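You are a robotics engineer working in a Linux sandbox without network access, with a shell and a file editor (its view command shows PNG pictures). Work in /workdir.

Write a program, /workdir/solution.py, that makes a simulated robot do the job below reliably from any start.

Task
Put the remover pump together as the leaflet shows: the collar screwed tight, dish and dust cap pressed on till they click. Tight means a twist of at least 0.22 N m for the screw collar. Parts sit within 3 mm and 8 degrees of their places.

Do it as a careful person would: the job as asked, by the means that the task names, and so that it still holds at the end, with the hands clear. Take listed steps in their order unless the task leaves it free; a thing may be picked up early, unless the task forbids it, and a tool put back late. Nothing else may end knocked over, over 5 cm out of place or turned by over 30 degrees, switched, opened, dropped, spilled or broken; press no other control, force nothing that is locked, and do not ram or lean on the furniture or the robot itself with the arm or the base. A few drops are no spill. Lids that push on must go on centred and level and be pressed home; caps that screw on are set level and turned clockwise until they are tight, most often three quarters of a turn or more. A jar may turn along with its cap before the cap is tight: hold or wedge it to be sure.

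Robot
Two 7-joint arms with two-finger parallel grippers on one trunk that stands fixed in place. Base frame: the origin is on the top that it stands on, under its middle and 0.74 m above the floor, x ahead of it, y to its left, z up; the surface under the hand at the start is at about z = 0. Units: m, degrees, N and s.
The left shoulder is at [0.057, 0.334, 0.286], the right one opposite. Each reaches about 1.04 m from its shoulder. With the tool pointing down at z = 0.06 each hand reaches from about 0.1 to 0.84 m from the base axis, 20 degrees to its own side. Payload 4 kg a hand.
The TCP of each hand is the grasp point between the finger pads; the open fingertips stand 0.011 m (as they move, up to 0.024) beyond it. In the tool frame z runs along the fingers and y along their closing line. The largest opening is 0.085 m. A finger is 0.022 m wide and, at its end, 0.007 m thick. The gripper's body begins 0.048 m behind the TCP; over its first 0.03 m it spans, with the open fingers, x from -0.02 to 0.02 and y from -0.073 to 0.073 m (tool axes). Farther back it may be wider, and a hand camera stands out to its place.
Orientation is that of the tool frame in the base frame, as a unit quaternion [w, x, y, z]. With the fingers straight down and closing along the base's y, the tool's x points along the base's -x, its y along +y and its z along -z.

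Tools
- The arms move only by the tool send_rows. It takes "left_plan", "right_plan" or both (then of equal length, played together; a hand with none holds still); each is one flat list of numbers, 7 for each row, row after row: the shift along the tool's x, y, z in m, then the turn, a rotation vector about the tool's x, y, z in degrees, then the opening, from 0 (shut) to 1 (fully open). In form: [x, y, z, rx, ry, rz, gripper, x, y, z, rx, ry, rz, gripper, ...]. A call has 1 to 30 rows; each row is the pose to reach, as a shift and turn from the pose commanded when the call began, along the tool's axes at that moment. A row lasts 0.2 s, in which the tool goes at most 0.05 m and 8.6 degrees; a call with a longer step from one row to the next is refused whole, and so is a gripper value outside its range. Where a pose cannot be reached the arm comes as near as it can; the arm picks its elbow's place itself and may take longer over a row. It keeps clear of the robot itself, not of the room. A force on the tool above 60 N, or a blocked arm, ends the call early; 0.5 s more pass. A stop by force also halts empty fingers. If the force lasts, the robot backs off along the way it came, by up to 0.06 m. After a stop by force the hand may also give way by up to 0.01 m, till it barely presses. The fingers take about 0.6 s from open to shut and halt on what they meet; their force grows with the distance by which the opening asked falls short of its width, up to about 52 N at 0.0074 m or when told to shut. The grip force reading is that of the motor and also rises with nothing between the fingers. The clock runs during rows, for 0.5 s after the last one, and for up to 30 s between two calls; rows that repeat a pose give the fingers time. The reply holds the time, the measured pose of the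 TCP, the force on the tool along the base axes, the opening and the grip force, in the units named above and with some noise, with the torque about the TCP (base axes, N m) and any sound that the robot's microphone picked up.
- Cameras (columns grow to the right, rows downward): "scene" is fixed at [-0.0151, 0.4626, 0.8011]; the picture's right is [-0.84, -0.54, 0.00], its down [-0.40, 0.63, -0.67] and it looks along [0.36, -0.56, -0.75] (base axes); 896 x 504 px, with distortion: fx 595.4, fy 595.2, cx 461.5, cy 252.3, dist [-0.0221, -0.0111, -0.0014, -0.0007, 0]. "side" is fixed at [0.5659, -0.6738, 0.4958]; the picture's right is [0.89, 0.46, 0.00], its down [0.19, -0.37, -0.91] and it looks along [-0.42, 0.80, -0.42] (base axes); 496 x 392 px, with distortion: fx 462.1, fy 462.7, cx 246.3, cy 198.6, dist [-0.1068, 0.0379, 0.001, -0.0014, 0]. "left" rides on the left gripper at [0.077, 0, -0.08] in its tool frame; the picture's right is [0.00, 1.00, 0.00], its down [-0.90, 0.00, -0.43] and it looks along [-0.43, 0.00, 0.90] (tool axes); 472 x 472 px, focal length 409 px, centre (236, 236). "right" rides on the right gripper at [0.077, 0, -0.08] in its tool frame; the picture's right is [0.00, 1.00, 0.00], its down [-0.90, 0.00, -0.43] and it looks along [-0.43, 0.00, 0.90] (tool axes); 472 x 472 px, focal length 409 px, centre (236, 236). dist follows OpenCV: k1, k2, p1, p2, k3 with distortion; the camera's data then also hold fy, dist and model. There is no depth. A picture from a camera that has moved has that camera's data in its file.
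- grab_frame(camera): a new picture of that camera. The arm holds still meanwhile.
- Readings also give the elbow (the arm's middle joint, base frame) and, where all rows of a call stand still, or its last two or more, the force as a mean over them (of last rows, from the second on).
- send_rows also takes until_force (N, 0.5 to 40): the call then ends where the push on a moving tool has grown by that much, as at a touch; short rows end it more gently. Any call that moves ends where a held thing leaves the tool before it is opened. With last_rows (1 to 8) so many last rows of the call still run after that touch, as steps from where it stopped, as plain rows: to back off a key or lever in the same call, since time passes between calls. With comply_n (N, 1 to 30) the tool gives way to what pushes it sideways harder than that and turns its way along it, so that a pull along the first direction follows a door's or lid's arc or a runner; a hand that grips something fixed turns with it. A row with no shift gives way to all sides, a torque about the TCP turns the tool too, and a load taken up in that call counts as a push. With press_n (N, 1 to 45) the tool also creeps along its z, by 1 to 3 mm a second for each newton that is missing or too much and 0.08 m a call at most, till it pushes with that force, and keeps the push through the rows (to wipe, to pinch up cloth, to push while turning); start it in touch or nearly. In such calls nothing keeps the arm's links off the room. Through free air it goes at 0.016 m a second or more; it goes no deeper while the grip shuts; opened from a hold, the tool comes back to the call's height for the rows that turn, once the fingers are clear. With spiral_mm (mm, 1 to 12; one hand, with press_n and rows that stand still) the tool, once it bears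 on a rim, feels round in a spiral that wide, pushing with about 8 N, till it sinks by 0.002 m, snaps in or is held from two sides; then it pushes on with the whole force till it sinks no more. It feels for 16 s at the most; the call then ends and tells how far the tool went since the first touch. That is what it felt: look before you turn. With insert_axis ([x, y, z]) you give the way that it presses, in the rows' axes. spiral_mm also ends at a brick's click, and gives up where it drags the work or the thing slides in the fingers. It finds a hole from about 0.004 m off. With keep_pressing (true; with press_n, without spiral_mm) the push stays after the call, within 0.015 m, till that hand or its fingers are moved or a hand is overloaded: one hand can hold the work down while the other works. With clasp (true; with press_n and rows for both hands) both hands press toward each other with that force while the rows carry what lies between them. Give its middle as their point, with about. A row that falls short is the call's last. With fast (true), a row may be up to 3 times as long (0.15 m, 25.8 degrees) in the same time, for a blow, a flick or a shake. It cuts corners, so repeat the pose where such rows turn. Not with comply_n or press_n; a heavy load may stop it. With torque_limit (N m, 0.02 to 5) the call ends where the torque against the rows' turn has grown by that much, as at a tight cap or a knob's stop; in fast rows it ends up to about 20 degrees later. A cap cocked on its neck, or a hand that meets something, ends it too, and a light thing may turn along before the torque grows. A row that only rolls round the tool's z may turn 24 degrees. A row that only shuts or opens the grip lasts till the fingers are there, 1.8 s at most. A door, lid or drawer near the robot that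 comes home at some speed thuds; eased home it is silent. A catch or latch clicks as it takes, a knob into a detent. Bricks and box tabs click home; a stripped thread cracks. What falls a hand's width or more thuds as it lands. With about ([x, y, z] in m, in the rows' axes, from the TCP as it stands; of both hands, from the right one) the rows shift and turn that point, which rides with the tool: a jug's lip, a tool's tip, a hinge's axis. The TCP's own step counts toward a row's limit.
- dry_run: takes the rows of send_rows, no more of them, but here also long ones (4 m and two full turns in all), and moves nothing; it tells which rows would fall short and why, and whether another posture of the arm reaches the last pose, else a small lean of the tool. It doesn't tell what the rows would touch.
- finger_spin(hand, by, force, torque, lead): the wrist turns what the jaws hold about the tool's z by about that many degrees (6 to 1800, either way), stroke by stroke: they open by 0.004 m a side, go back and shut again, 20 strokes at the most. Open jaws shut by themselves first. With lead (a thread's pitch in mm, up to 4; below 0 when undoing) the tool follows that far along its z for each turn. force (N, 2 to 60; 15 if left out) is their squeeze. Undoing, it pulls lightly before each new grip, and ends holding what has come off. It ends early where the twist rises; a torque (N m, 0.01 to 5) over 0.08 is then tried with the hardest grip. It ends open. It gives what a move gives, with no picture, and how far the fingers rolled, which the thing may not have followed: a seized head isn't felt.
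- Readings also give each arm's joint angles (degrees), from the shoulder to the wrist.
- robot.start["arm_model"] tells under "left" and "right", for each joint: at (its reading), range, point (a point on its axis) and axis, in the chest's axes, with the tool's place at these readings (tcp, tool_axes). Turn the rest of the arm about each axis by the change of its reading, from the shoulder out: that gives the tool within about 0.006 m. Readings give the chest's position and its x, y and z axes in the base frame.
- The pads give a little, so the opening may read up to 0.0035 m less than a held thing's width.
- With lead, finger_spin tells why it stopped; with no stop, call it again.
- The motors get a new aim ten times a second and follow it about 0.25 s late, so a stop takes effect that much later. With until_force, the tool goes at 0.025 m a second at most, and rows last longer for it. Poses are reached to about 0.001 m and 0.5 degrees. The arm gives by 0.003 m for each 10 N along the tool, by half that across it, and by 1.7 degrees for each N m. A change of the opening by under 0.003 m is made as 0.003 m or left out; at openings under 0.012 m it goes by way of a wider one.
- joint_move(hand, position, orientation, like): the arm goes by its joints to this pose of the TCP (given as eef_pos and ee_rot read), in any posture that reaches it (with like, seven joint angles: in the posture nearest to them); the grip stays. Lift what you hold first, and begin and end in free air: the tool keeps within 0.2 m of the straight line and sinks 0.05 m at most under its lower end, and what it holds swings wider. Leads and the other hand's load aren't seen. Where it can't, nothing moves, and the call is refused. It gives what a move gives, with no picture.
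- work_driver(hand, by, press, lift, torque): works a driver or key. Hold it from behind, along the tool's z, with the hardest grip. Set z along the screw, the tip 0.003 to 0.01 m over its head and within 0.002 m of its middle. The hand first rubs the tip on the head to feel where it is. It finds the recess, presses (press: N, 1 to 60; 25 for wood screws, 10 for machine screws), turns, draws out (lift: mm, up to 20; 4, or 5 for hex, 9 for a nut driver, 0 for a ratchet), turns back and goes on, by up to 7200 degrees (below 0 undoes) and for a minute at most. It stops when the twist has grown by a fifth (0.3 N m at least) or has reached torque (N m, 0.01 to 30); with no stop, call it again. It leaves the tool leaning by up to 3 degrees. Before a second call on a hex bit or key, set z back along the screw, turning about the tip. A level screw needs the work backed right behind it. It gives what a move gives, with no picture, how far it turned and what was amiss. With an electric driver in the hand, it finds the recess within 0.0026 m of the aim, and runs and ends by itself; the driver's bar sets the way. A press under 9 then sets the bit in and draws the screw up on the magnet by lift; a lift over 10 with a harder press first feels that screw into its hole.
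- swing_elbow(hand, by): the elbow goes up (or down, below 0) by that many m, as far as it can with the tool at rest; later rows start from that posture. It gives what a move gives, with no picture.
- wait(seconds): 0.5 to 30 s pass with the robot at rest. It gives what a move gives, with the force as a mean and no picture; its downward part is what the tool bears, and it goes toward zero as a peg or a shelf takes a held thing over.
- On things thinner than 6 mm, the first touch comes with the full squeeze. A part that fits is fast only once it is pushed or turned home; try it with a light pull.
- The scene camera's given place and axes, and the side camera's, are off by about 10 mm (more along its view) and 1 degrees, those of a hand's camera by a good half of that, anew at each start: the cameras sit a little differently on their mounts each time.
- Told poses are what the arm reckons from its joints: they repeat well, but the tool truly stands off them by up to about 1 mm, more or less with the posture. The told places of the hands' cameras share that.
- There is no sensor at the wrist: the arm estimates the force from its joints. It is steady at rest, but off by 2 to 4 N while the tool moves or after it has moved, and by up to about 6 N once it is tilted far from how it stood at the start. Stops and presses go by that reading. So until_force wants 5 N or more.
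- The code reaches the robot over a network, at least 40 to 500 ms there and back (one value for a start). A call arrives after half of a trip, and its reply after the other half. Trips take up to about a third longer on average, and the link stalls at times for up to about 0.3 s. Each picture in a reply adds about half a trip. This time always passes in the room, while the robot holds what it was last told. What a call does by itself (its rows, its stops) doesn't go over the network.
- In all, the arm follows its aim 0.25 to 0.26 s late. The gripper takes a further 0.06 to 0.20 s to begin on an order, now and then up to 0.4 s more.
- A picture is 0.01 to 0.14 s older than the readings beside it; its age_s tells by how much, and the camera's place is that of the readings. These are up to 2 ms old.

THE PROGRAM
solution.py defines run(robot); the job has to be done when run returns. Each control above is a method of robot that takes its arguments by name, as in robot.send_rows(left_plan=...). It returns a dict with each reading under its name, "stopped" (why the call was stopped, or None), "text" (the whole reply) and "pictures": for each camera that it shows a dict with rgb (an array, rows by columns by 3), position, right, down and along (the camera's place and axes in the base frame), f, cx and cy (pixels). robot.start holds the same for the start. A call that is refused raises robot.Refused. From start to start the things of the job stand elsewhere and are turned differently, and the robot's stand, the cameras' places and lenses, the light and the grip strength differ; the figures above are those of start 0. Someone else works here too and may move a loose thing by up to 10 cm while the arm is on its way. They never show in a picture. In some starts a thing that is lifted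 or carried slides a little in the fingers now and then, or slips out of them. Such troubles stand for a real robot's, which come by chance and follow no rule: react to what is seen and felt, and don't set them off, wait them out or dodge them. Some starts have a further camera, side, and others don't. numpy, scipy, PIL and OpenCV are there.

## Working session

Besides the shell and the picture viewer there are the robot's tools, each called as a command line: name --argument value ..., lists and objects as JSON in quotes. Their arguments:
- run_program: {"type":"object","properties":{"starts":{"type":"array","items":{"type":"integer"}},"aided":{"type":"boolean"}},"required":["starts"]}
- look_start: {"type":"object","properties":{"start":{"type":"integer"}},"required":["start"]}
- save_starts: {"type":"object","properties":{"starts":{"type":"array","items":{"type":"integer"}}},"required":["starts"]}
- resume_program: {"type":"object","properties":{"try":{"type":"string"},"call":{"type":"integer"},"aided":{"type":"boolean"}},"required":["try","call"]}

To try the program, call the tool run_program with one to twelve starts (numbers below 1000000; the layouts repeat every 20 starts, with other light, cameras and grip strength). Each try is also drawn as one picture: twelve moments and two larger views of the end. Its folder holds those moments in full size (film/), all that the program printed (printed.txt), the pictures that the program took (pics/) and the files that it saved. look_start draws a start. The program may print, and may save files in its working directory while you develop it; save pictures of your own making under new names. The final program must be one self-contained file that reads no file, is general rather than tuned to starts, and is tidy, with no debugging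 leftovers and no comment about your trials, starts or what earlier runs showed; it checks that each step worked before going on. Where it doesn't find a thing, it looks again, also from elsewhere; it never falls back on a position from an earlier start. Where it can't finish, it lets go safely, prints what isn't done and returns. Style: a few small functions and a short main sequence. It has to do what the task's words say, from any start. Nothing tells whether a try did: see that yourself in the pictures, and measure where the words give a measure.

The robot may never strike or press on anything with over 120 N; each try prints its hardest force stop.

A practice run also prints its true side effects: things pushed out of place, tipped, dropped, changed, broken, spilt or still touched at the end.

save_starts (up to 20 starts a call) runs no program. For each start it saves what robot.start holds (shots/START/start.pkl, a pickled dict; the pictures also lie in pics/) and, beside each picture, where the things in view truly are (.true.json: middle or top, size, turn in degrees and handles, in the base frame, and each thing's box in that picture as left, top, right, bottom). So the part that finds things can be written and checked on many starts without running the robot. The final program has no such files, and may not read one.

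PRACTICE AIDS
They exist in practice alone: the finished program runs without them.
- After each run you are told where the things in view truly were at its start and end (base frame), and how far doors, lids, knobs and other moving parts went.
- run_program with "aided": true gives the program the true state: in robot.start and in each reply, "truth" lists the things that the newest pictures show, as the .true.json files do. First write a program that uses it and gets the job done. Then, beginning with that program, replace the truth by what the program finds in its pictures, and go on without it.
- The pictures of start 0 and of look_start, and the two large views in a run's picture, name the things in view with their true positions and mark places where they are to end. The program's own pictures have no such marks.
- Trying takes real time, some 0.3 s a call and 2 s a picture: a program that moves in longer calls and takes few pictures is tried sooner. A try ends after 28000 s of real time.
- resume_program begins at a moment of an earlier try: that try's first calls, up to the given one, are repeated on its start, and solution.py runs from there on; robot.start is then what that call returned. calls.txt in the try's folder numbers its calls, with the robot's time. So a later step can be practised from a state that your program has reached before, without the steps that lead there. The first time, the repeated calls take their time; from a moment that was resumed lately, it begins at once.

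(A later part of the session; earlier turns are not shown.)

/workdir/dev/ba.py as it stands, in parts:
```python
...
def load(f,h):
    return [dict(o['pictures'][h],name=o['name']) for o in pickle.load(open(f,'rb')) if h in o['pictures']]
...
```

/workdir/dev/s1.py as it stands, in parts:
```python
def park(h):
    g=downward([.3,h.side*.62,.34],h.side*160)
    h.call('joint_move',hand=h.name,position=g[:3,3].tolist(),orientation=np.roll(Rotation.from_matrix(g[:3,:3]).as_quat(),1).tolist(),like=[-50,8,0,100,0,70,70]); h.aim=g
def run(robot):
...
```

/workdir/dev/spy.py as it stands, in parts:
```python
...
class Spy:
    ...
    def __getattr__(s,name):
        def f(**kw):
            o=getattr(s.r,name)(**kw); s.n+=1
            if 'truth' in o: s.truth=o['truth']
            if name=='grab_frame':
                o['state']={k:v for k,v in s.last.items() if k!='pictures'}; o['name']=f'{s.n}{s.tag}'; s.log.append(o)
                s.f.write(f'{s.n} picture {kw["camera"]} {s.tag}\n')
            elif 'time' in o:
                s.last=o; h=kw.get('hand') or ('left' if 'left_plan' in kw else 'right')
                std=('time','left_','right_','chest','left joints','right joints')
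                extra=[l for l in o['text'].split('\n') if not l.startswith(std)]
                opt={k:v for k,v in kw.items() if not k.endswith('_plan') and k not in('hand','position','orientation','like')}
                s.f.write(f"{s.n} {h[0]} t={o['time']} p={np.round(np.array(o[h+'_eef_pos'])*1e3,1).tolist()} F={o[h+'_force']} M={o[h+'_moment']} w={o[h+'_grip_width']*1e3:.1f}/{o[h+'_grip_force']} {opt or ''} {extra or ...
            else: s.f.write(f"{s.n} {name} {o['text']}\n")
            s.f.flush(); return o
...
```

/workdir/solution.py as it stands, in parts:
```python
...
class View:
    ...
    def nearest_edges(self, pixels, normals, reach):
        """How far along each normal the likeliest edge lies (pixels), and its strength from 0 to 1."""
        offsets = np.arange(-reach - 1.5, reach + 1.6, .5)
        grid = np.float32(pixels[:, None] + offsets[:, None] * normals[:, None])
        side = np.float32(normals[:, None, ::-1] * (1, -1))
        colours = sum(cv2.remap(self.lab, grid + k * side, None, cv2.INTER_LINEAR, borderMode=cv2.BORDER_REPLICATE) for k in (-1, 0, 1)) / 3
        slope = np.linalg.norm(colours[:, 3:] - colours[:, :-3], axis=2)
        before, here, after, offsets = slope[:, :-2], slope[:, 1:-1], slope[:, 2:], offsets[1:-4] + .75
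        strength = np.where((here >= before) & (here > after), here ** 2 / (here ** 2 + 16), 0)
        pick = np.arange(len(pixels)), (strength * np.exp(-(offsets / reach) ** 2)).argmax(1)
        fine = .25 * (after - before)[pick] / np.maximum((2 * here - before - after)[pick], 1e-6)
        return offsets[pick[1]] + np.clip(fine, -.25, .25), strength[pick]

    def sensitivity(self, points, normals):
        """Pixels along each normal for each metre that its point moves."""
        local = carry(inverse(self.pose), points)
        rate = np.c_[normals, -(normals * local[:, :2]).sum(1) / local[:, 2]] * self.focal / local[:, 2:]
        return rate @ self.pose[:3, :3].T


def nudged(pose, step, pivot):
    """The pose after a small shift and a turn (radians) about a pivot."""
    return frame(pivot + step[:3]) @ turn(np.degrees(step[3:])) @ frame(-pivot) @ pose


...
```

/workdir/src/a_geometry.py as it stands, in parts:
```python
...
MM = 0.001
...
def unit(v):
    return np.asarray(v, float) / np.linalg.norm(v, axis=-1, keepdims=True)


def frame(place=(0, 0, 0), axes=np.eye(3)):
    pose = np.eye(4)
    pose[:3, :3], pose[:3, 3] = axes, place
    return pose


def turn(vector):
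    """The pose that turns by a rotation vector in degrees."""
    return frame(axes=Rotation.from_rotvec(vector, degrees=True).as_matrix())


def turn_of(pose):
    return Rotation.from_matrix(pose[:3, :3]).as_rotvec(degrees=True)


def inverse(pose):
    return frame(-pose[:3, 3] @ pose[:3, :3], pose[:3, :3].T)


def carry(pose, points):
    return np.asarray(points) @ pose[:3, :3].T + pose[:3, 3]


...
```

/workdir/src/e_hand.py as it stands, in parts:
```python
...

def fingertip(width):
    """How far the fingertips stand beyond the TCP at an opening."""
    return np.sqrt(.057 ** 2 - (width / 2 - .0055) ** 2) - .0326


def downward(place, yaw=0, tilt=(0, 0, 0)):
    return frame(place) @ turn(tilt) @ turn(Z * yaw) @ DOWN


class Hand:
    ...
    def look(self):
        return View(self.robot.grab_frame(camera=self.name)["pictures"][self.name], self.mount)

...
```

```bash
cd /workdir && cat > src/b_shapes.py <<'EOF'


# ---------------------------------------------------------------- shapes

def circle(radius, height, spacing):
    a = np.linspace(0, 2 * np.pi, max(8, int(2 * np.pi * radius / spacing)), endpoint=False)
    return np.c_[radius * np.cos(a), radius * np.sin(a), height + 0 * a]


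class Round:
    """A turned thing, given by sections of (radius, height) corners in mm. Its origin is the middle of its foot."""

    def __init__(self, *sections):
        self.sections = [np.array(section, float) for section in sections]
        self.sides = [side for s in self.sections for side in zip(s * MM, np.roll(s, -1, 0) * MM)]
        self.radius, self.height = np.vstack(self.sections).max(0) * MM
        self.solid = np.zeros((560, 120), np.uint8)
        for section in self.sections:
            cv2.fillPoly(self.solid, [np.int32((section + (0, 2)) * 4)], 1)
        self.solid = cv2.erode(self.solid, np.ones((3, 3), np.uint8))
        self.skin = np.vstack([circle(*place, 4 * MM) for a, b in self.sides if a[0] + b[0] > 0
                               for place in np.linspace(a, b, 2 * int(np.linalg.norm(b - a) / .004) + 3)[1::2]])

    def joined(self, other, height):
        return Round(*self.sections, *(section + (0, height / MM) for section in other.sections))

    def hides(self, points, eye):
        ray = points + np.cumsum(np.linspace(.5, 3.5, 60))[:, None, None] * MM * unit(eye - points)
        radius = np.minimum(np.hypot(ray[..., 0], ray[..., 1]) * 4000, 119)
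        return self.solid[np.int32(np.clip(ray[..., 2] * 4000 + 8, 0, 559) + .5), np.int32(radius + .5)].any(0)

    def edges(self, eye, spacing):
        """Points and tangents of the rims and flanks that are seen from the eye."""
        far, bearing = np.hypot(eye[0], eye[1]) + 1e-9, np.arctan2(eye[1], eye[0])
        points, tangents = [], []
        for (r0, h0), (r1, h1) in self.sides:
            if r0 > 0:
                points.append(circle(r0, h0, spacing))
                tangents.append(unit(np.cross(Z, points[-1])))
            count = int((h1 - h0) / spacing)
            cosine = (r0 + (r1 - r0) / (h1 - h0) * (eye[2] - h0)) / far if count > 0 else 1
            for a in (bearing + np.arccos(cosine), bearing - np.arccos(cosine)) if abs(cosine) < 1 else ():
                ends = np.array([[r * np.cos(a), r * np.sin(a), h] for r, h in ((r0, h0), (r1, h1))])
                points.append(np.linspace(*ends, 2 * count + 1)[1::2])
                tangents.append(np.tile(unit(ends[1] - ends[0]), (count, 1)))
        points, tangents = np.vstack(points), np.vstack(tangents)
        seen = ~self.hides(points, eye)
        return points[seen], tangents[seen]


class Lines:
    """A thing that is known by some of its edges, given as polylines in mm."""

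    def __init__(self, *polylines):
        self.segments = [np.array(pair) * MM for line in polylines for pair in zip(line, line[1:])]

    def hides(self, points, eye):
        return np.zeros(len(points), bool)

    def edges(self, eye, spacing):
        runs = [np.linspace(a, b, 2 * int(np.linalg.norm(b - a) / spacing / 2) + 3)[1::2] for a, b in self.segments]
        return np.vstack(runs), np.vstack([np.tile(unit(b - a), (len(run), 1)) for run, (a, b) in zip(runs, self.segments)])


def oblong(x, y, z, half_x, half_y):
    return [(x + i * half_x, y + j * half_y, z) for i, j in ((1, 1), (1, -1), (-1, -1), (-1, 1), (1, 1))]


def block(low, high, spacing):
    """Points that fill a box, given in mm."""
    return np.array(list(itertools.product(*(np.linspace(a, b, int((b - a) / spacing) + 2) for a, b in zip(low, high))))) * MM


def gripper_boxes(width):
    """The fingers, their links, the body and the camera as boxes (low and high corner) in the tool frame."""
    tip, pad = fingertip(width) / MM, width / 2 / MM
    finger = [[(-11, pad, tip - 38), (11, pad + 8, tip)], [(-11, pad + 6, tip - 45), (11, pad + 16, tip - 18)],
              [(-14, pad + 6, tip - 60), (14, pad + 31, tip - 34)], [(-20, min(pad, 12), -200), (20, pad + 31, tip - 42)]]
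    body = [[(-20, -68, -200), (20, 68, -48)], [(-55, -48, -330), (48, 48, -72)], [(30, -25, -200), (100, 25, -64)]]
    return np.sort(np.vstack([finger, np.array(finger) * (1, -1, 1), body]), axis=1) * MM


def fingertip(width):
    """How far the fingertips stand beyond the TCP at an opening."""
    return np.sqrt(.057 ** 2 - (width / 2 - .0055) ** 2) - .0326


BOTTLE = Round([(0, 0), (26, 0), (27, 1.3), (27, 55.8), (18.2, 61), (19, 77.8), (12.2, 77.8), (12.2, 81), (10.8, 81), (10.8, 58), (0, 58)])
SEAL = Round([(13.6, 0), (18.4, 0), (18.4, 4), (13.6, 4)])
BARREL = Round([(0, 0), (2.4, 0), (2.5, 38.6), (10.3, 46), (10.3, 75), (18, 75), (18, 77.7), (10.3, 77.7), (10.2, 87.2), (8.5, 87.2), (7.7, 55), (0, 55)])
SPRING = Round([(5.3, 0), (6.6, 0), (6.6, 28), (5.3, 28)])
PLUNGER = Round([(0, 0), (7, .5), (7.1, 9.2), (3.9, 9.2), (3.9, 30), (2.8, 32), (0, 32)])
COLLAR = Round([(20, 0), (23.4, 0), (23.5, 20.8), (21.1, 21.1), (20.3, 30.8), (4.4, 30.8), (4.6, 28.5), (20, 28.5)])
DISH = Round([(0, 0), (19.5, 0), (19.5, 15), (18.1, 15), (0, 9)])
CAP = Round([(22, 0), (24, 0), (24, 38.2), (22.6, 40), (0, 40), (0, 38), (22, 38)])
BOARD = Lines(oblong(0, 0, 10, 86, 226), oblong(40, 94.6, 74, 15, 15.2), oblong(40, 174.7, 18, 14, 14))
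EOF
cat > src/c_fit.py <<'EOF'


# ---------------------------------------------------------------- measuring in pictures

def sample(image, pixels):
    return cv2.remap(image, np.float32(pixels), None, cv2.INTER_LINEAR, borderMode=cv2.BORDER_REPLICATE)


def doubled(directions):
    """Directions with their angle doubled, so that an edge reads the same from both of its sides."""
    x, y = directions[..., 0], directions[..., 1]
    return np.stack([x * x - y * y, 2 * x * y], -1)


class View:
    """A hand camera's picture. The mount corrects the camera's told pose and is shared by all of its views."""

    def __init__(self, picture, mount, tool, width):
        self.lab = cv2.cvtColor(cv2.GaussianBlur(picture["rgb"].astype(np.float32) / 255, (0, 0), .6), cv2.COLOR_RGB2Lab)
        axes = Rotation.from_matrix(np.c_[picture["right"], picture["down"], picture["along"]]).as_matrix()
        self.told, self.mount, self.tool = frame(picture["position"], axes), mount, tool
        self.focal, self.centre = picture["f"], np.array([picture["cx"], picture["cy"]]) - .5
        self.fingers = gripper_boxes(width)[:8] + np.array([[-MM], [MM]]) / 2
        slopes = np.stack(np.gradient(self.lab, axis=(1, 0)), -1)
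        energy = cv2.GaussianBlur((slopes ** 2).sum((2, 3)), (0, 0), .8)
        self.grain = cv2.GaussianBlur(doubled(slopes).sum(2), (0, 0), .8) / (energy[..., None] + 5)

    @property
    def pose(self):
        return self.told @ self.mount

    def project(self, points):
        local = carry(inverse(self.pose), points)
        return local[..., :2] / np.maximum(local[..., 2:], MM) * self.focal + self.centre

    def shows(self, points):
        """Which points are inside the picture and not behind the fingers."""
        eye = carry(inverse(self.tool), self.pose[:3, 3])
        reach = (self.fingers[:, :, None] - eye) / (carry(inverse(self.tool), points) - eye + 1e-9)
        behind = (np.maximum(reach.min(1).max(2), 0) < np.minimum(reach.max(1).min(2), 1)).any(0)
        return (np.abs(self.project(points) - self.centre) < self.centre - 4).all(1) & ~behind

    def outline(self, shape, pose, others=()):
        """A thing's edges that neither it nor the others hide: places, pixels and normals in the picture."""
        eye = self.pose[:3, 3]
        points, tangents = shape.edges(carry(inverse(pose), eye), 2 * MM)
        points, ahead = carry(pose, points), carry(pose, points + tangents * 1e-4)
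        seen = self.shows(points)
        for other, where, *_ in others:
            seen &= ~other.hides(carry(inverse(where), points), carry(inverse(where), eye))
        pixels = self.project(points[seen])
        along = self.project(ahead[seen]) - pixels + 1e-12
        return points[seen], pixels, unit(along[:, ::-1] * (1, -1))

    def nearest_edges(self, pixels, normals, reach):
        """How far along each normal the likeliest edge lies (pixels), and its strength from 0 to 1."""
        offsets = np.arange(-reach - 1.5, reach + 1.6, .5)
        grid, side = pixels[:, None] + offsets[:, None] * normals[:, None], normals[:, None, ::-1] * (1, -1)
        colours = sum(sample(self.lab, grid + k * side) for k in (-1, 0, 1)) / 3
        slope = np.linalg.norm(colours[:, 3:] - colours[:, :-3], axis=2)
        before, here, after, offsets = slope[:, :-2], slope[:, 1:-1], slope[:, 2:], offsets[1:-4] + .75
        strength = np.where((here >= before) & (here > after), here ** 2 / (here ** 2 + 16), 0)
        pick = np.arange(len(pixels)), (strength * np.exp(-(offsets / reach) ** 2)).argmax(1)
        fine = .25 * (after - before)[pick] / np.maximum((2 * here - before - after)[pick], 1e-6)
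        return offsets[pick[1]] + np.clip(fine, -.25, .25), strength[pick]

    def best_shift(self, pixels, normals, reach):
        """Like nearest_edges, for the one shift in the picture that suits the whole outline best."""
        shifts = np.mgrid[-reach:reach + 1:2, -reach:reach + 1:2].reshape(2, -1).T
        match = (sample(cv2.GaussianBlur(self.grain, (0, 0), 1.2), pixels + shifts[:, None]) * doubled(normals)).sum(2)
        best = (match.mean(1) * np.exp(-(shifts ** 2).sum(1) / reach ** 2 / 4)).argmax()
        return normals @ shifts[best], np.maximum(match[best], 0)

    def sensitivity(self, points, normals):
        """Pixels along each normal for each metre that its point moves."""
        local = carry(inverse(self.pose), points)
        rate = np.c_[normals, -(normals * local[:, :2]).sum(1) / local[:, 2]] * self.focal / local[:, 2:]
        return rate @ self.pose[:3, :3].T


def nudged(pose, step, pivot):
    """The pose after a small shift and a turn (radians) about a pivot."""
    return frame(pivot + step[:3]) @ turn(np.degrees(step[3:])) @ frame(-pivot) @ pose


def play(sideways, upward, tilt, yaw=1e-3):
    """How far a fit may move a thing, in mm and degrees."""
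    return np.r_[np.array([sideways, sideways, upward]) * MM, np.radians([tilt, tilt, yaw])] + 1e-7


def fit(things, views, reaches=(5, 4, 3, 2, 2, 1.5), mount=None):
    """Move things (shape, pose, play), and a camera's mount if given, till their edges meet those that are seen."""
    size = 6 * len(things) + 6
    freedom = np.concatenate([thing[2] for thing in things] + [play(6, 6, 1, 1) if mount is not None else play(0, 0, 0, 0)])
    placed, moved = [thing[:2] for thing in things], np.zeros(size)
    for reach in reaches:
        rows, misses, weights = [np.zeros((0, size))], [[]], [[]]
        for (k, (shape, pose)), view in itertools.product(enumerate(placed), views):
            points, pixels, normals = view.outline(shape, pose, placed[:k] + placed[k + 1:] if len(views) == 1 else ())
            if len(points) > 5:
                miss, strength = (view.best_shift if reach > 8 else view.nearest_edges)(pixels, normals, reach)
                rate, camera = view.sensitivity(points, normals), view.pose
                row = np.zeros((len(points), size))
                row[:, 6 * k:6 * k + 6] = np.c_[rate, np.cross(points - middle(shape, pose), rate)]
                row[:, -6:] = -np.c_[rate @ camera[:3, :3], np.cross(points - camera[:3, 3], rate) @ camera[:3, :3]]
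                rows.append(row), misses.append(miss), weights.append(strength)
        rows, misses, weights, step = np.vstack(rows), np.concatenate(misses), np.concatenate(weights), np.zeros(size)
        for scale in (reach, reach / 2, reach / 3, reach / 4):
            trust = weights / (1 + ((misses - rows @ step) / scale) ** 2) ** 2 / 4
            step = np.linalg.solve(rows.T * trust @ rows + np.diag(freedom ** -2.), rows.T * trust @ misses - moved / freedom ** 2)
        moved += step
        placed = [(shape, nudged(pose, step[6 * k:6 * k + 6], middle(shape, pose))) for k, (shape, pose) in enumerate(placed)]
        if mount is not None:
            mount[:] = mount @ nudged(np.eye(4), step[-6:], np.zeros(3))
    return [pose for _, pose in placed]


def middle(shape, pose):
    return carry(pose, Z * getattr(shape, "height", 0) / 2)


def agreement(shape, pose, views, others=()):
    """How well a thing's edges are borne out by the pictures, from 0 to 1."""
    matches = [np.zeros(20)]
    for view in views:
        _, pixels, normals = view.outline(shape, pose, others)
        if len(pixels):
            matches.append((sample(view.grain, pixels[None])[0] * doubled(normals)).sum(1))
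    return np.concatenate(matches).mean()


def colours(shape, pose, views):
    """The Lab colours of a thing's visible skin."""
    found = [np.zeros((1, 3))]
    for view in views:
        points = carry(pose, shape.skin[~shape.hides(shape.skin, carry(inverse(pose), view.pose[:3, 3]))])
        points = points[view.shows(points)]
        if len(points):
            found.append(sample(view.lab, view.project(points)[None])[0])
    return np.vstack(found)
EOF
cat > src/d_search.py <<'EOF'


# ---------------------------------------------------------------- searching the table

class Chart:
    """The edges that several views agree on, as maps of the table at each height."""
    CELL, CORNER, SIZE, BORDER = 2 * MM, np.array([.07, -.5]), (500, 270), 130

    def __init__(self, views, blur=1.3):
        self.views, self.levels, self.fields = views, {}, []
        for view in views:
            rays = np.c_[(np.mgrid[2:472:4, 2:472:4].T.reshape(-1, 2) - view.centre) / view.focal, np.ones(118 * 118)]
            clear = cv2.resize(np.float32(view.shows(carry(view.pose, rays))).reshape(118, 118), (472, 472))
            grain = cv2.GaussianBlur(view.grain, (0, 0), blur) * clear[..., None]
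            c, s = doubled(unit(view.pose[:2, 0]))
            self.fields.append(np.float32(np.dstack([grain @ [c, s], grain @ [s, -c], clear])))

    def level(self, k):
        """Two maps of edge direction, 4 k mm above the table."""
        if k not in self.levels:
            cells = np.array([[0, 0], [1, 0], [1, 1], [0, 1]]) * self.SIZE[::-1] / 2 + np.array(self.SIZE[::-1]) / 4
            corners, total = np.c_[self.CORNER + cells * self.CELL, np.full(4, 4 * k * MM)], 0
            for view, field in zip(self.views, self.fields):
                local = carry(inverse(view.pose), corners)
                warp = cv2.getPerspectiveTransform(np.float32(local[:, :2] / local[:, 2:] * view.focal + view.centre), np.float32(cells[:, ::-1]))
                total = total + cv2.warpPerspective(field, warp, self.SIZE)
            self.levels[k] = [np.pad(total[..., c] / (total[..., 2] + .5), self.BORDER) for c in (0, 1)]
        return self.levels[k]

    def candidates(self, shape, rests, count=1, allowed=None):
        """The best poses of a thing, of the given ways to rest, at different places."""
        best, which = np.full(self.SIZE[::-1], -1, np.float32), np.zeros(self.SIZE[::-1], int)
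        for k, rest in enumerate(rests):
            points, tangents = shape.edges(carry(inverse(rest), Z * .4), 3 * MM)
            weights, score = -doubled(tangents @ rest[:3, :3].T), np.zeros_like(best)
            for (i, j, height), pair in zip(np.int32(np.round(carry(rest, points) / (self.CELL, self.CELL, 4 * MM))) + (self.BORDER, self.BORDER, 0), weights):
                for layer, weight in zip(self.level(height), pair / (np.linalg.norm(weights, axis=1).sum() + 5)):
                    cv2.scaleAdd(layer[i:i + self.SIZE[1], j:j + self.SIZE[0]], weight, score, score)
            which[score > best] = k
            best = np.maximum(best, score)
        cells = np.argwhere(best == cv2.dilate(best, np.ones((7, 7))))
        poses = (frame([*(self.CORNER + cell * self.CELL), 0]) @ rests[which[tuple(cell)]] for cell in cells[np.argsort(-best[tuple(cells.T)])])
        return list(itertools.islice(filter(allowed, poses) if allowed else poses, count))


def resting(shape, tilts, floors=(0, .01)):
    """Poses of a thing about the origin, at each tilt in all directions, with its lowest point on each floor."""
    poses = []
    for tilt in tilts:
        lever = shape.height / 2 * np.sin(np.radians(tilt)) + shape.radius * (.5 if 0 < tilt < 180 else 0)
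        for bearing in np.linspace(0, 360, int(lever / MM * 1.1) + 1, endpoint=False):
            pose = turn(Z * bearing) @ turn(Y * tilt) @ frame(-Z * shape.height / 2)
            poses += [frame(Z * (floor - carry(pose, shape.skin)[:, 2].min())) @ pose for floor in floors]
    return poses
EOF
cat > dev/lib.py <<'EOF'
import glob,pickle,json,sys,time
for _f in sorted(glob.glob('/workdir/src/[a-y]_*.py')): exec(compile(open(_f).read(),_f,'exec'))
def views(f,h,mount):
    out=[]
    for o in pickle.load(open(f,'rb')):
        if h in o['pictures']:
            s=o['state']; tool=frame(s[h+'_eef_pos'],Rotation.from_quat(np.roll(s[h+'_ee_rot'],-1)).as_matrix())
            v=View(o['pictures'][h],mount,tool,s[h+'_grip_width']); v.rgb=o['pictures'][h]['rgb']; v.name=o.get('name'); v.o=o; out.append(v)
    return out
def truth(s):
    T={}
    for f in glob.glob(f'/workdir/shots/{s%20}/pics/*.true.json'):
        for t in json.load(open(f))['things']: T[t['name'].split()[-1]]=t
    return T
def vtruth(V):
    return {t['name'].split()[-1]:t for v in V for t in v.o.get('truth',[])}
def overlay(v,things,sc=3,crop=None,col=(0,0,255)):
    im=cv2.resize(v.rgb[...,::-1],None,fx=sc,fy=sc,interpolation=cv2.INTER_CUBIC)
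    for k,(sh,pose) in enumerate(things):
        _,px,_=v.outline(sh,pose,things[:k]+things[k+1:])
        for p in px: cv2.circle(im,tuple(int(x) for x in ((p+.5)*sc-.5)*16),12,col,-1,cv2.LINE_AA,4)
    if crop is not None:
        c,r=crop; c=np.int32((v.project(np.array(c))+.5)*sc); r=int(r*sc)
        im=cv2.copyMakeBorder(im,2000,2000,2000,2000,0); c=np.clip(c,-1000,2400)+2000; im=im[c[1]-r:c[1]+r,c[0]-r:c[0]+r].copy()
    cv2.putText(im,str(v.name),(3,14),0,.5,(0,255,255)); return im
def mont(ims,cols,f='v/a.png'):
    h=max(i.shape[0] for i in ims); w=max(i.shape[1] for i in ims)
    M=np.zeros((-(-len(ims)//cols)*h,cols*w,3),np.uint8)
    for k,i in enumerate(ims): M[k//cols*h:k//cols*h+i.shape[0],k%cols*w:k%cols*w+i.shape[1]]=i
    cv2.imwrite(f,M)
np.set_printoptions(precision=2,suppress=True,linewidth=170)
STARTS=[21,23,26,27,28,29,30,33,36,37]
EOF
python3 - <<'EOF'
s=open('/workdir/src/e_hand.py').read()
i=s.index('def fingertip'); j=s.index('def downward')
open('/workdir/src/e_hand.py','w').write(s[:i]+s[j:])
EOF
cat > dev/t3.py <<'EOF'
exec(open('dev/lib.py').read())
out={}
for s in STARTS:
    for h in('left','right'):
        t0=time.time(); m=np.eye(4); V=views(f'runs/022_start{s}/log.pkl',h,m); T=vtruth(V)
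        C=Chart(V[:3],3)
        board=C.candidates(BOARD,[turn(Z*a) for a in range(-24,25,2)])[0]
        bottle=C.candidates(BOTTLE,[frame(Z*.01)])[0]
        e0=board[:2,3]*1e3-np.array(T['board']['centre'][:2])*1e3; b0=bottle[:2,3]*1e3-np.array(T['bottle']['centre'][:2])*1e3
        board,bottle=fit([(BOARD,board,play(10,0,0,3)),(BOTTLE,bottle,play(10,0,0))],V,(30,14,6,4,3,2,2,1.5),m)
        print(s,h[0],e0,b0,'|',board[:2,3]*1e3-np.array(T['board']['centre'][:2])*1e3,bottle[:2,3]*1e3-np.array(T['bottle']['centre'][:2])*1e3,'%.2f %.2f'%(agreement(BOARD,board,V),agreement(BOTTLE,bottle,V)),m[:3,3]*1e3,turn_of(m),'%.1fs'%(time.time()-t0))
        out[s,h]=m,board,bottle
pickle.dump(out,open('dev/cal.pkl','wb'))
EOF
python3 dev/t3.py
```

```text
21 l [-2.  6.] [-4.  4.] | [-0.37  0.05] [-0.4 -0.5] 0.81 0.72 [-5.03 -6.65 -6.63] [-0.48  0.54 -0.52] 1.1s
21 r [ 0. -2.] [ -64. -108.] | [ 0.24 -0.33] [ -66.59 -105.74] 0.83 0.12 [0.07 3.96 3.6 ] [ 0.42  0.02 -0.33] 0.8s
23 l [-6.  7.] [-8.  5.] | [-0.33 -0.54] [-0.55 -0.49] 0.82 0.73 [-7.61 -7.35 -1.85] [-0.14  0.3  -0.52] 0.8s
23 r [ 4. -3.] [ 4. -5.] | [ 0.78 -1.23] [ 0.72 -0.49] 0.79 0.66 [ -2.31   0.89 -10.74] [-0.09 -0.13 -0.4 ] 0.8s
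26 l [-5.  0.] [-4.  1.] | [-0.55  0.31] [0.02 0.03] 0.85 0.74 [-5.11  1.45 -5.7 ] [ 0.15 -0.17  0.44] 0.9s
26 r [ 7. -2.] [ 8. -1.] | [-1.01 -1.32] [-0.14  0.78] 0.74 0.69 [-5.55 -2.69 -8.82] [-0.67 -0.14 -0.38] 0.9s
27 l [1. 5.] [-1.  6.] | [0.12 1.05] [0.16 0.1 ] 0.78 0.75 [ -1.02  -2.96 -10.78] [ 0.21 -0.1   0.71] 0.9s
27 r [-1. -5.] [-3. -4.] | [0.11 0.27] [0.3  0.15] 0.67 0.66 [ 3.29 -3.31 -3.55] [-0.13 -0.14  0.15] 0.9s
28 l [5. 6.] [5. 8.] | [-0.12  0.67] [-0.4   0.52] 0.83 0.73 [  4.78  -4.86 -10.7 ] [-0.03 -0.11 -0.3 ] 0.9s
28 r [-5.  4.] [-5.  6.] | [-0.82 -0.03] [-0.81 -0.04] 0.83 0.62 [ 5.02  4.22 -0.62] [-0.14 -0.01 -0.57] 0.8s
29 l [ 0. 10.] [-2. 12.] | [ 0.81 -0.57] [ 0.96 -0.87] 0.80 0.69 [ -3.39  -8.43 -12.52] [-0.19  0.26 -0.37] 0.9s
29 r [ 2. -4.] [ 2. -2.] | [ 0.46 -0.88] [0.54 0.24] 0.77 0.71 [ 3.45 -0.19 -3.2 ] [ 0.16 -0.69  0.21] 0.9s
30 l [6. 7.] [6. 8.] | [-0.85 -0.03] [-0.73  0.18] 0.80 0.68 [ 3.42 -3.3  -7.96] [0.17 0.59 0.04] 0.8s
30 r [-8.  3.] [-8.  6.] | [-1.2  -0.33] [-1.15 -0.16] 0.78 0.66 [ 3.11  4.14 -8.05] [-0.52  0.57  0.59] 0.8s
33 l [-2.  4.] [-2.  6.] | [0.51 0.4 ] [ 0.08 -0.35] 0.81 0.65 [-0.43 -6.97 -8.02] [-0.68 -0.45 -0.  ] 0.8s
33 r [-2. -2.] [-2.  0.] | [ 0.63 -0.85] [-0.07 -0.67] 0.73 0.71 [-0.44  2.91 -5.28] [0.18 0.38 0.58] 0.9s
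36 l [6. 1.] [6. 0.] | [0.59 0.46] [0.58 0.78] 0.78 0.71 [ 5.88  0.9  -6.28] [ 0.01  0.02 -0.34] 0.9s
36 r [ 6. -7.] [ 4. -6.] | [ 0.67 -1.39] [ 0.97 -0.02] 0.63 0.63 [-1.86 -6.12 -5.14] [-0.42 -0.26 -0.52] 0.8s
37 l [-3.  0.] [-5.  0.] | [-0.67 -0.12] [-0.84  0.08] 0.84 0.72 [-5.63 -1.38 -0.55] [-0.31  0.36  0.14] 0.8s
37 r [-1.  2.] [-1.  4.] | [-0.82 -0.78] [-1.02 -0.3 ] 0.77 0.70 [-0.09  4.58 -1.2 ] [-0.03  0.18 -0.15] 0.8s
```

```bash
cd /workdir && ls -la . src dev && cat src/a_geometry.py src/b_shapes.py
```

```text
.:
total 52
drwxr-xr-x  9 agent agent  4096 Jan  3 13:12 .
drwxr-xr-x 22 root  root   4096 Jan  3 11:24 ..
drwxr-xr-x  2 agent agent  4096 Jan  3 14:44 dev
drwxr-xr-x  2 agent agent  4096 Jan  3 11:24 pics
drwxr-xr-x 35 agent agent  4096 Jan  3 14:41 runs
drwxr-xr-x 22 agent agent  4096 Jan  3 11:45 shots
-rw-r--r--  1 agent agent 15854 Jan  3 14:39 solution.py
drwxr-xr-x  2 agent agent  4096 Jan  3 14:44 src
drwxr-xr-x  3 agent agent  4096 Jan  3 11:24 start0
drwxr-xr-x  2 agent agent  4096 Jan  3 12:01 v

dev:
total 144
drwxr-xr-x 2 agent agent 4096 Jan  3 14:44 .
drwxr-xr-x 9 agent agent 4096 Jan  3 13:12 ..
-rw-r--r-- 1 agent agent  256 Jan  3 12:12 M0_left.npy
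-rw-r--r-- 1 agent agent  256 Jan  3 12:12 M0_right.npy
-rw-r--r-- 1 agent agent 2207 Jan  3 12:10 ba.py
-rw-r--r-- 1 agent agent 2146 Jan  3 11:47 base0.py
-rw-r--r-- 1 agent agent 3298 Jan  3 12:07 base1.py
-rw-r--r-- 1 agent agent 9893 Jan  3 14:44 cal.pkl
-rw-r--r-- 1 agent agent  830 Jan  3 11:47 e1.py
-rw-r--r-- 1 agent agent 1271 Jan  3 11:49 e2.py
-rw-r--r-- 1 agent agent 1503 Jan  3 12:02 e3.py
-rw-r--r-- 1 agent agent  517 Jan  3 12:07 e4.py
-rw-r--r-- 1 agent agent 1776 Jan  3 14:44 lib.py
-rw-r--r-- 1 agent agent  184 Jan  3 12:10 m0_left.npy
-rw-r--r-- 1 agent agent  184 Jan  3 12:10 m0_right.npy
-rw-r--r-- 1 agent agent  597 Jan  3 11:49 mont.py
-rw-r--r-- 1 agent agent  789 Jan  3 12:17 pics.py
-rw-r--r-- 1 agent agent 1509 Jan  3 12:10 rect.py
-rw-r--r-- 1 agent agent  804 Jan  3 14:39 s1.py
-rw-r--r-- 1 agent agent 1763 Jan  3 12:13 spy.py
-rw-r--r-- 1 agent agent  877 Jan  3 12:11 t1.py
-rw-r--r-- 1 agent agent 3191 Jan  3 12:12 t2.py
-rw-r--r-- 1 agent agent  902 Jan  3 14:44 t3.py
-rw-r--r-- 1 agent agent  947 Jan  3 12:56 x0.py
-rw-r--r-- 1 agent agent 3112 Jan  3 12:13 x1.py
-rw-r--r-- 1 agent agent 4397 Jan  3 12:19 x2.py
-rw-r--r-- 1 agent agent 1067 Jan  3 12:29 x3.py
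-rw-r--r-- 1 agent agent  796 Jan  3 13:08 x4.py
-rw-r--r-- 1 agent agent  361 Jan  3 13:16 x5.py
-rw-r--r-- 1 agent agent 3273 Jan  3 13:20 x6.py
-rw-r--r-- 1 agent agent  676 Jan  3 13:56 x7.py
-rw-r--r-- 1 agent agent 1886 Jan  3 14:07 x8.py
-rw-r--r-- 1 agent agent 1525 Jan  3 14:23 x9.py

src:
total 36
drwxr-xr-x 2 agent agent 4096 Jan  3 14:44 .
drwxr-xr-x 9 agent agent 4096 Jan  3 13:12 ..
-rw-r--r-- 1 agent agent 1166 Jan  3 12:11 a_geometry.py
-rw-r--r-- 1 agent agent 5276 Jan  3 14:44 b_shapes.py
-rw-r--r-- 1 agent agent 7801 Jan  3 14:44 c_fit.py
-rw-r--r-- 1 agent agent 3488 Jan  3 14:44 d_search.py
-rw-r--r-- 1 agent agent 3254 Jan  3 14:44 e_hand.py
import itertools

import cv2
import numpy as np
from scipy.spatial.transform import Rotation

MM = 0.001
X, Y, Z = np.eye(3)


# ---------------------------------------------------------------- poses (4 x 4 matrices)

def unit(v):
    return np.asarray(v, float) / np.linalg.norm(v, axis=-1, keepdims=True)


def frame(place=(0, 0, 0), axes=np.eye(3)):
    pose = np.eye(4)
    pose[:3, :3], pose[:3, 3] = axes, place
    return pose


def turn(vector):
    """The pose that turns by a rotation vector in degrees."""
    return frame(axes=Rotation.from_rotvec(vector, degrees=True).as_matrix())


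def turn_of(pose):
    return Rotation.from_matrix(pose[:3, :3]).as_rotvec(degrees=True)


def inverse(pose):
    return frame(-pose[:3, 3] @ pose[:3, :3], pose[:3, :3].T)


def carry(pose, points):
    return np.asarray(points) @ pose[:3, :3].T + pose[:3, 3]


def angle(a, b):
    return np.degrees(np.arccos(np.clip(unit(a) @ unit(b), -1, 1)))


def swing(a, b):
    """The shortest turn that takes direction a to direction b."""
    normal = np.cross(a, b)
    return turn(angle(a, b) * unit(normal if np.linalg.norm(normal) > 1e-9 else np.cross(a, [.6, .7, .1])))


# ---------------------------------------------------------------- shapes

def circle(radius, height, spacing):
    a = np.linspace(0, 2 * np.pi, max(8, int(2 * np.pi * radius / spacing)), endpoint=False)
    return np.c_[radius * np.cos(a), radius * np.sin(a), height + 0 * a]


class Round:
    """A turned thing, given by sections of (radius, height) corners in mm. Its origin is the middle of its foot."""

    def __init__(self, *sections):
        self.sections = [np.array(section, float) for section in sections]
        self.sides = [side for s in self.sections for side in zip(s * MM, np.roll(s, -1, 0) * MM)]
        self.radius, self.height = np.vstack(self.sections).max(0) * MM
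        self.solid = np.zeros((560, 120), np.uint8)
        for section in self.sections:
            cv2.fillPoly(self.solid, [np.int32((section + (0, 2)) * 4)], 1)
        self.solid = cv2.erode(self.solid, np.ones((3, 3), np.uint8))
        self.skin = np.vstack([circle(*place, 4 * MM) for a, b in self.sides if a[0] + b[0] > 0
                               for place in np.linspace(a, b, 2 * int(np.linalg.norm(b - a) / .004) + 3)[1::2]])

    def joined(self, other, height):
        return Round(*self.sections, *(section + (0, height / MM) for section in other.sections))

    def hides(self, points, eye):
        ray = points + np.cumsum(np.linspace(.5, 3.5, 60))[:, None, None] * MM * unit(eye - points)
        radius = np.minimum(np.hypot(ray[..., 0], ray[..., 1]) * 4000, 119)
        return self.solid[np.int32(np.clip(ray[..., 2] * 4000 + 8, 0, 559) + .5), np.int32(radius + .5)].any(0)

    def edges(self, eye, spacing):
        """Points and tangents of the rims and flanks that are seen from the eye."""
        far, bearing = np.hypot(eye[0], eye[1]) + 1e-9, np.arctan2(eye[1], eye[0])
        points, tangents = [], []
        for (r0, h0), (r1, h1) in self.sides:
            if r0 > 0:
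                points.append(circle(r0, h0, spacing))
                tangents.append(unit(np.cross(Z, points[-1])))
            count = int((h1 - h0) / spacing)
            cosine = (r0 + (r1 - r0) / (h1 - h0) * (eye[2] - h0)) / far if count > 0 else 1
            for a in (bearing + np.arccos(cosine), bearing - np.arccos(cosine)) if abs(cosine) < 1 else ():
                ends = np.array([[r * np.cos(a), r * np.sin(a), h] for r, h in ((r0, h0), (r1, h1))])
                points.append(np.linspace(*ends, 2 * count + 1)[1::2])
                tangents.append(np.tile(unit(ends[1] - ends[0]), (count, 1)))
        points, tangents = np.vstack(points), np.vstack(tangents)
        seen = ~self.hides(points, eye)
        return points[seen], tangents[seen]


class Lines:
    """A thing that is known by some of its edges, given as polylines in mm."""

    def __init__(self, *polylines):
        self.segments = [np.array(pair) * MM for line in polylines for pair in zip(line, line[1:])]

    def hides(self, points, eye):
        return np.zeros(len(points), bool)

    def edges(self, eye, spacing):
        runs = [np.linspace(a, b, 2 * int(np.linalg.norm(b - a) / spacing / 2) + 3)[1::2] for a, b in self.segments]
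        return np.vstack(runs), np.vstack([np.tile(unit(b - a), (len(run), 1)) for run, (a, b) in zip(runs, self.segments)])


def oblong(x, y, z, half_x, half_y):
    return [(x + i * half_x, y + j * half_y, z) for i, j in ((1, 1), (1, -1), (-1, -1), (-1, 1), (1, 1))]


def block(low, high, spacing):
    """Points that fill a box, given in mm."""
    return np.array(list(itertools.product(*(np.linspace(a, b, int((b - a) / spacing) + 2) for a, b in zip(low, high))))) * MM


def gripper_boxes(width):
    """The fingers, their links, the body and the camera as boxes (low and high corner) in the tool frame."""
    tip, pad = fingertip(width) / MM, width / 2 / MM
    finger = [[(-11, pad, tip - 38), (11, pad + 8, tip)], [(-11, pad + 6, tip - 45), (11, pad + 16, tip - 18)],
              [(-14, pad + 6, tip - 60), (14, pad + 31, tip - 34)], [(-20, min(pad, 12), -200), (20, pad + 31, tip - 42)]]
    body = [[(-20, -68, -200), (20, 68, -48)], [(-55, -48, -330), (48, 48, -72)], [(30, -25, -200), (100, 25, -64)]]
    return np.sort(np.vstack([finger, np.array(finger) * (1, -1, 1), body]), axis=1) * MM


def fingertip(width):
    """How far the fingertips stand beyond the TCP at an opening."""
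    return np.sqrt(.057 ** 2 - (width / 2 - .0055) ** 2) - .0326


BOTTLE = Round([(0, 0), (26, 0), (27, 1.3), (27, 55.8), (18.2, 61), (19, 77.8), (12.2, 77.8), (12.2, 81), (10.8, 81), (10.8, 58), (0, 58)])
SEAL = Round([(13.6, 0), (18.4, 0), (18.4, 4), (13.6, 4)])
BARREL = Round([(0, 0), (2.4, 0), (2.5, 38.6), (10.3, 46), (10.3, 75), (18, 75), (18, 77.7), (10.3, 77.7), (10.2, 87.2), (8.5, 87.2), (7.7, 55), (0, 55)])
SPRING = Round([(5.3, 0), (6.6, 0), (6.6, 28), (5.3, 28)])
PLUNGER = Round([(0, 0), (7, .5), (7.1, 9.2), (3.9, 9.2), (3.9, 30), (2.8, 32), (0, 32)])
COLLAR = Round([(20, 0), (23.4, 0), (23.5, 20.8), (21.1, 21.1), (20.3, 30.8), (4.4, 30.8), (4.6, 28.5), (20, 28.5)])
DISH = Round([(0, 0), (19.5, 0), (19.5, 15), (18.1, 15), (0, 9)])
CAP = Round([(22, 0), (24, 0), (24, 38.2), (22.6, 40), (0, 40), (0, 38), (22, 38)])
BOARD = Lines(oblong(0, 0, 10, 86, 226), oblong(40, 94.6, 74, 15, 15.2), oblong(40, 174.7, 18, 14, 14))
```

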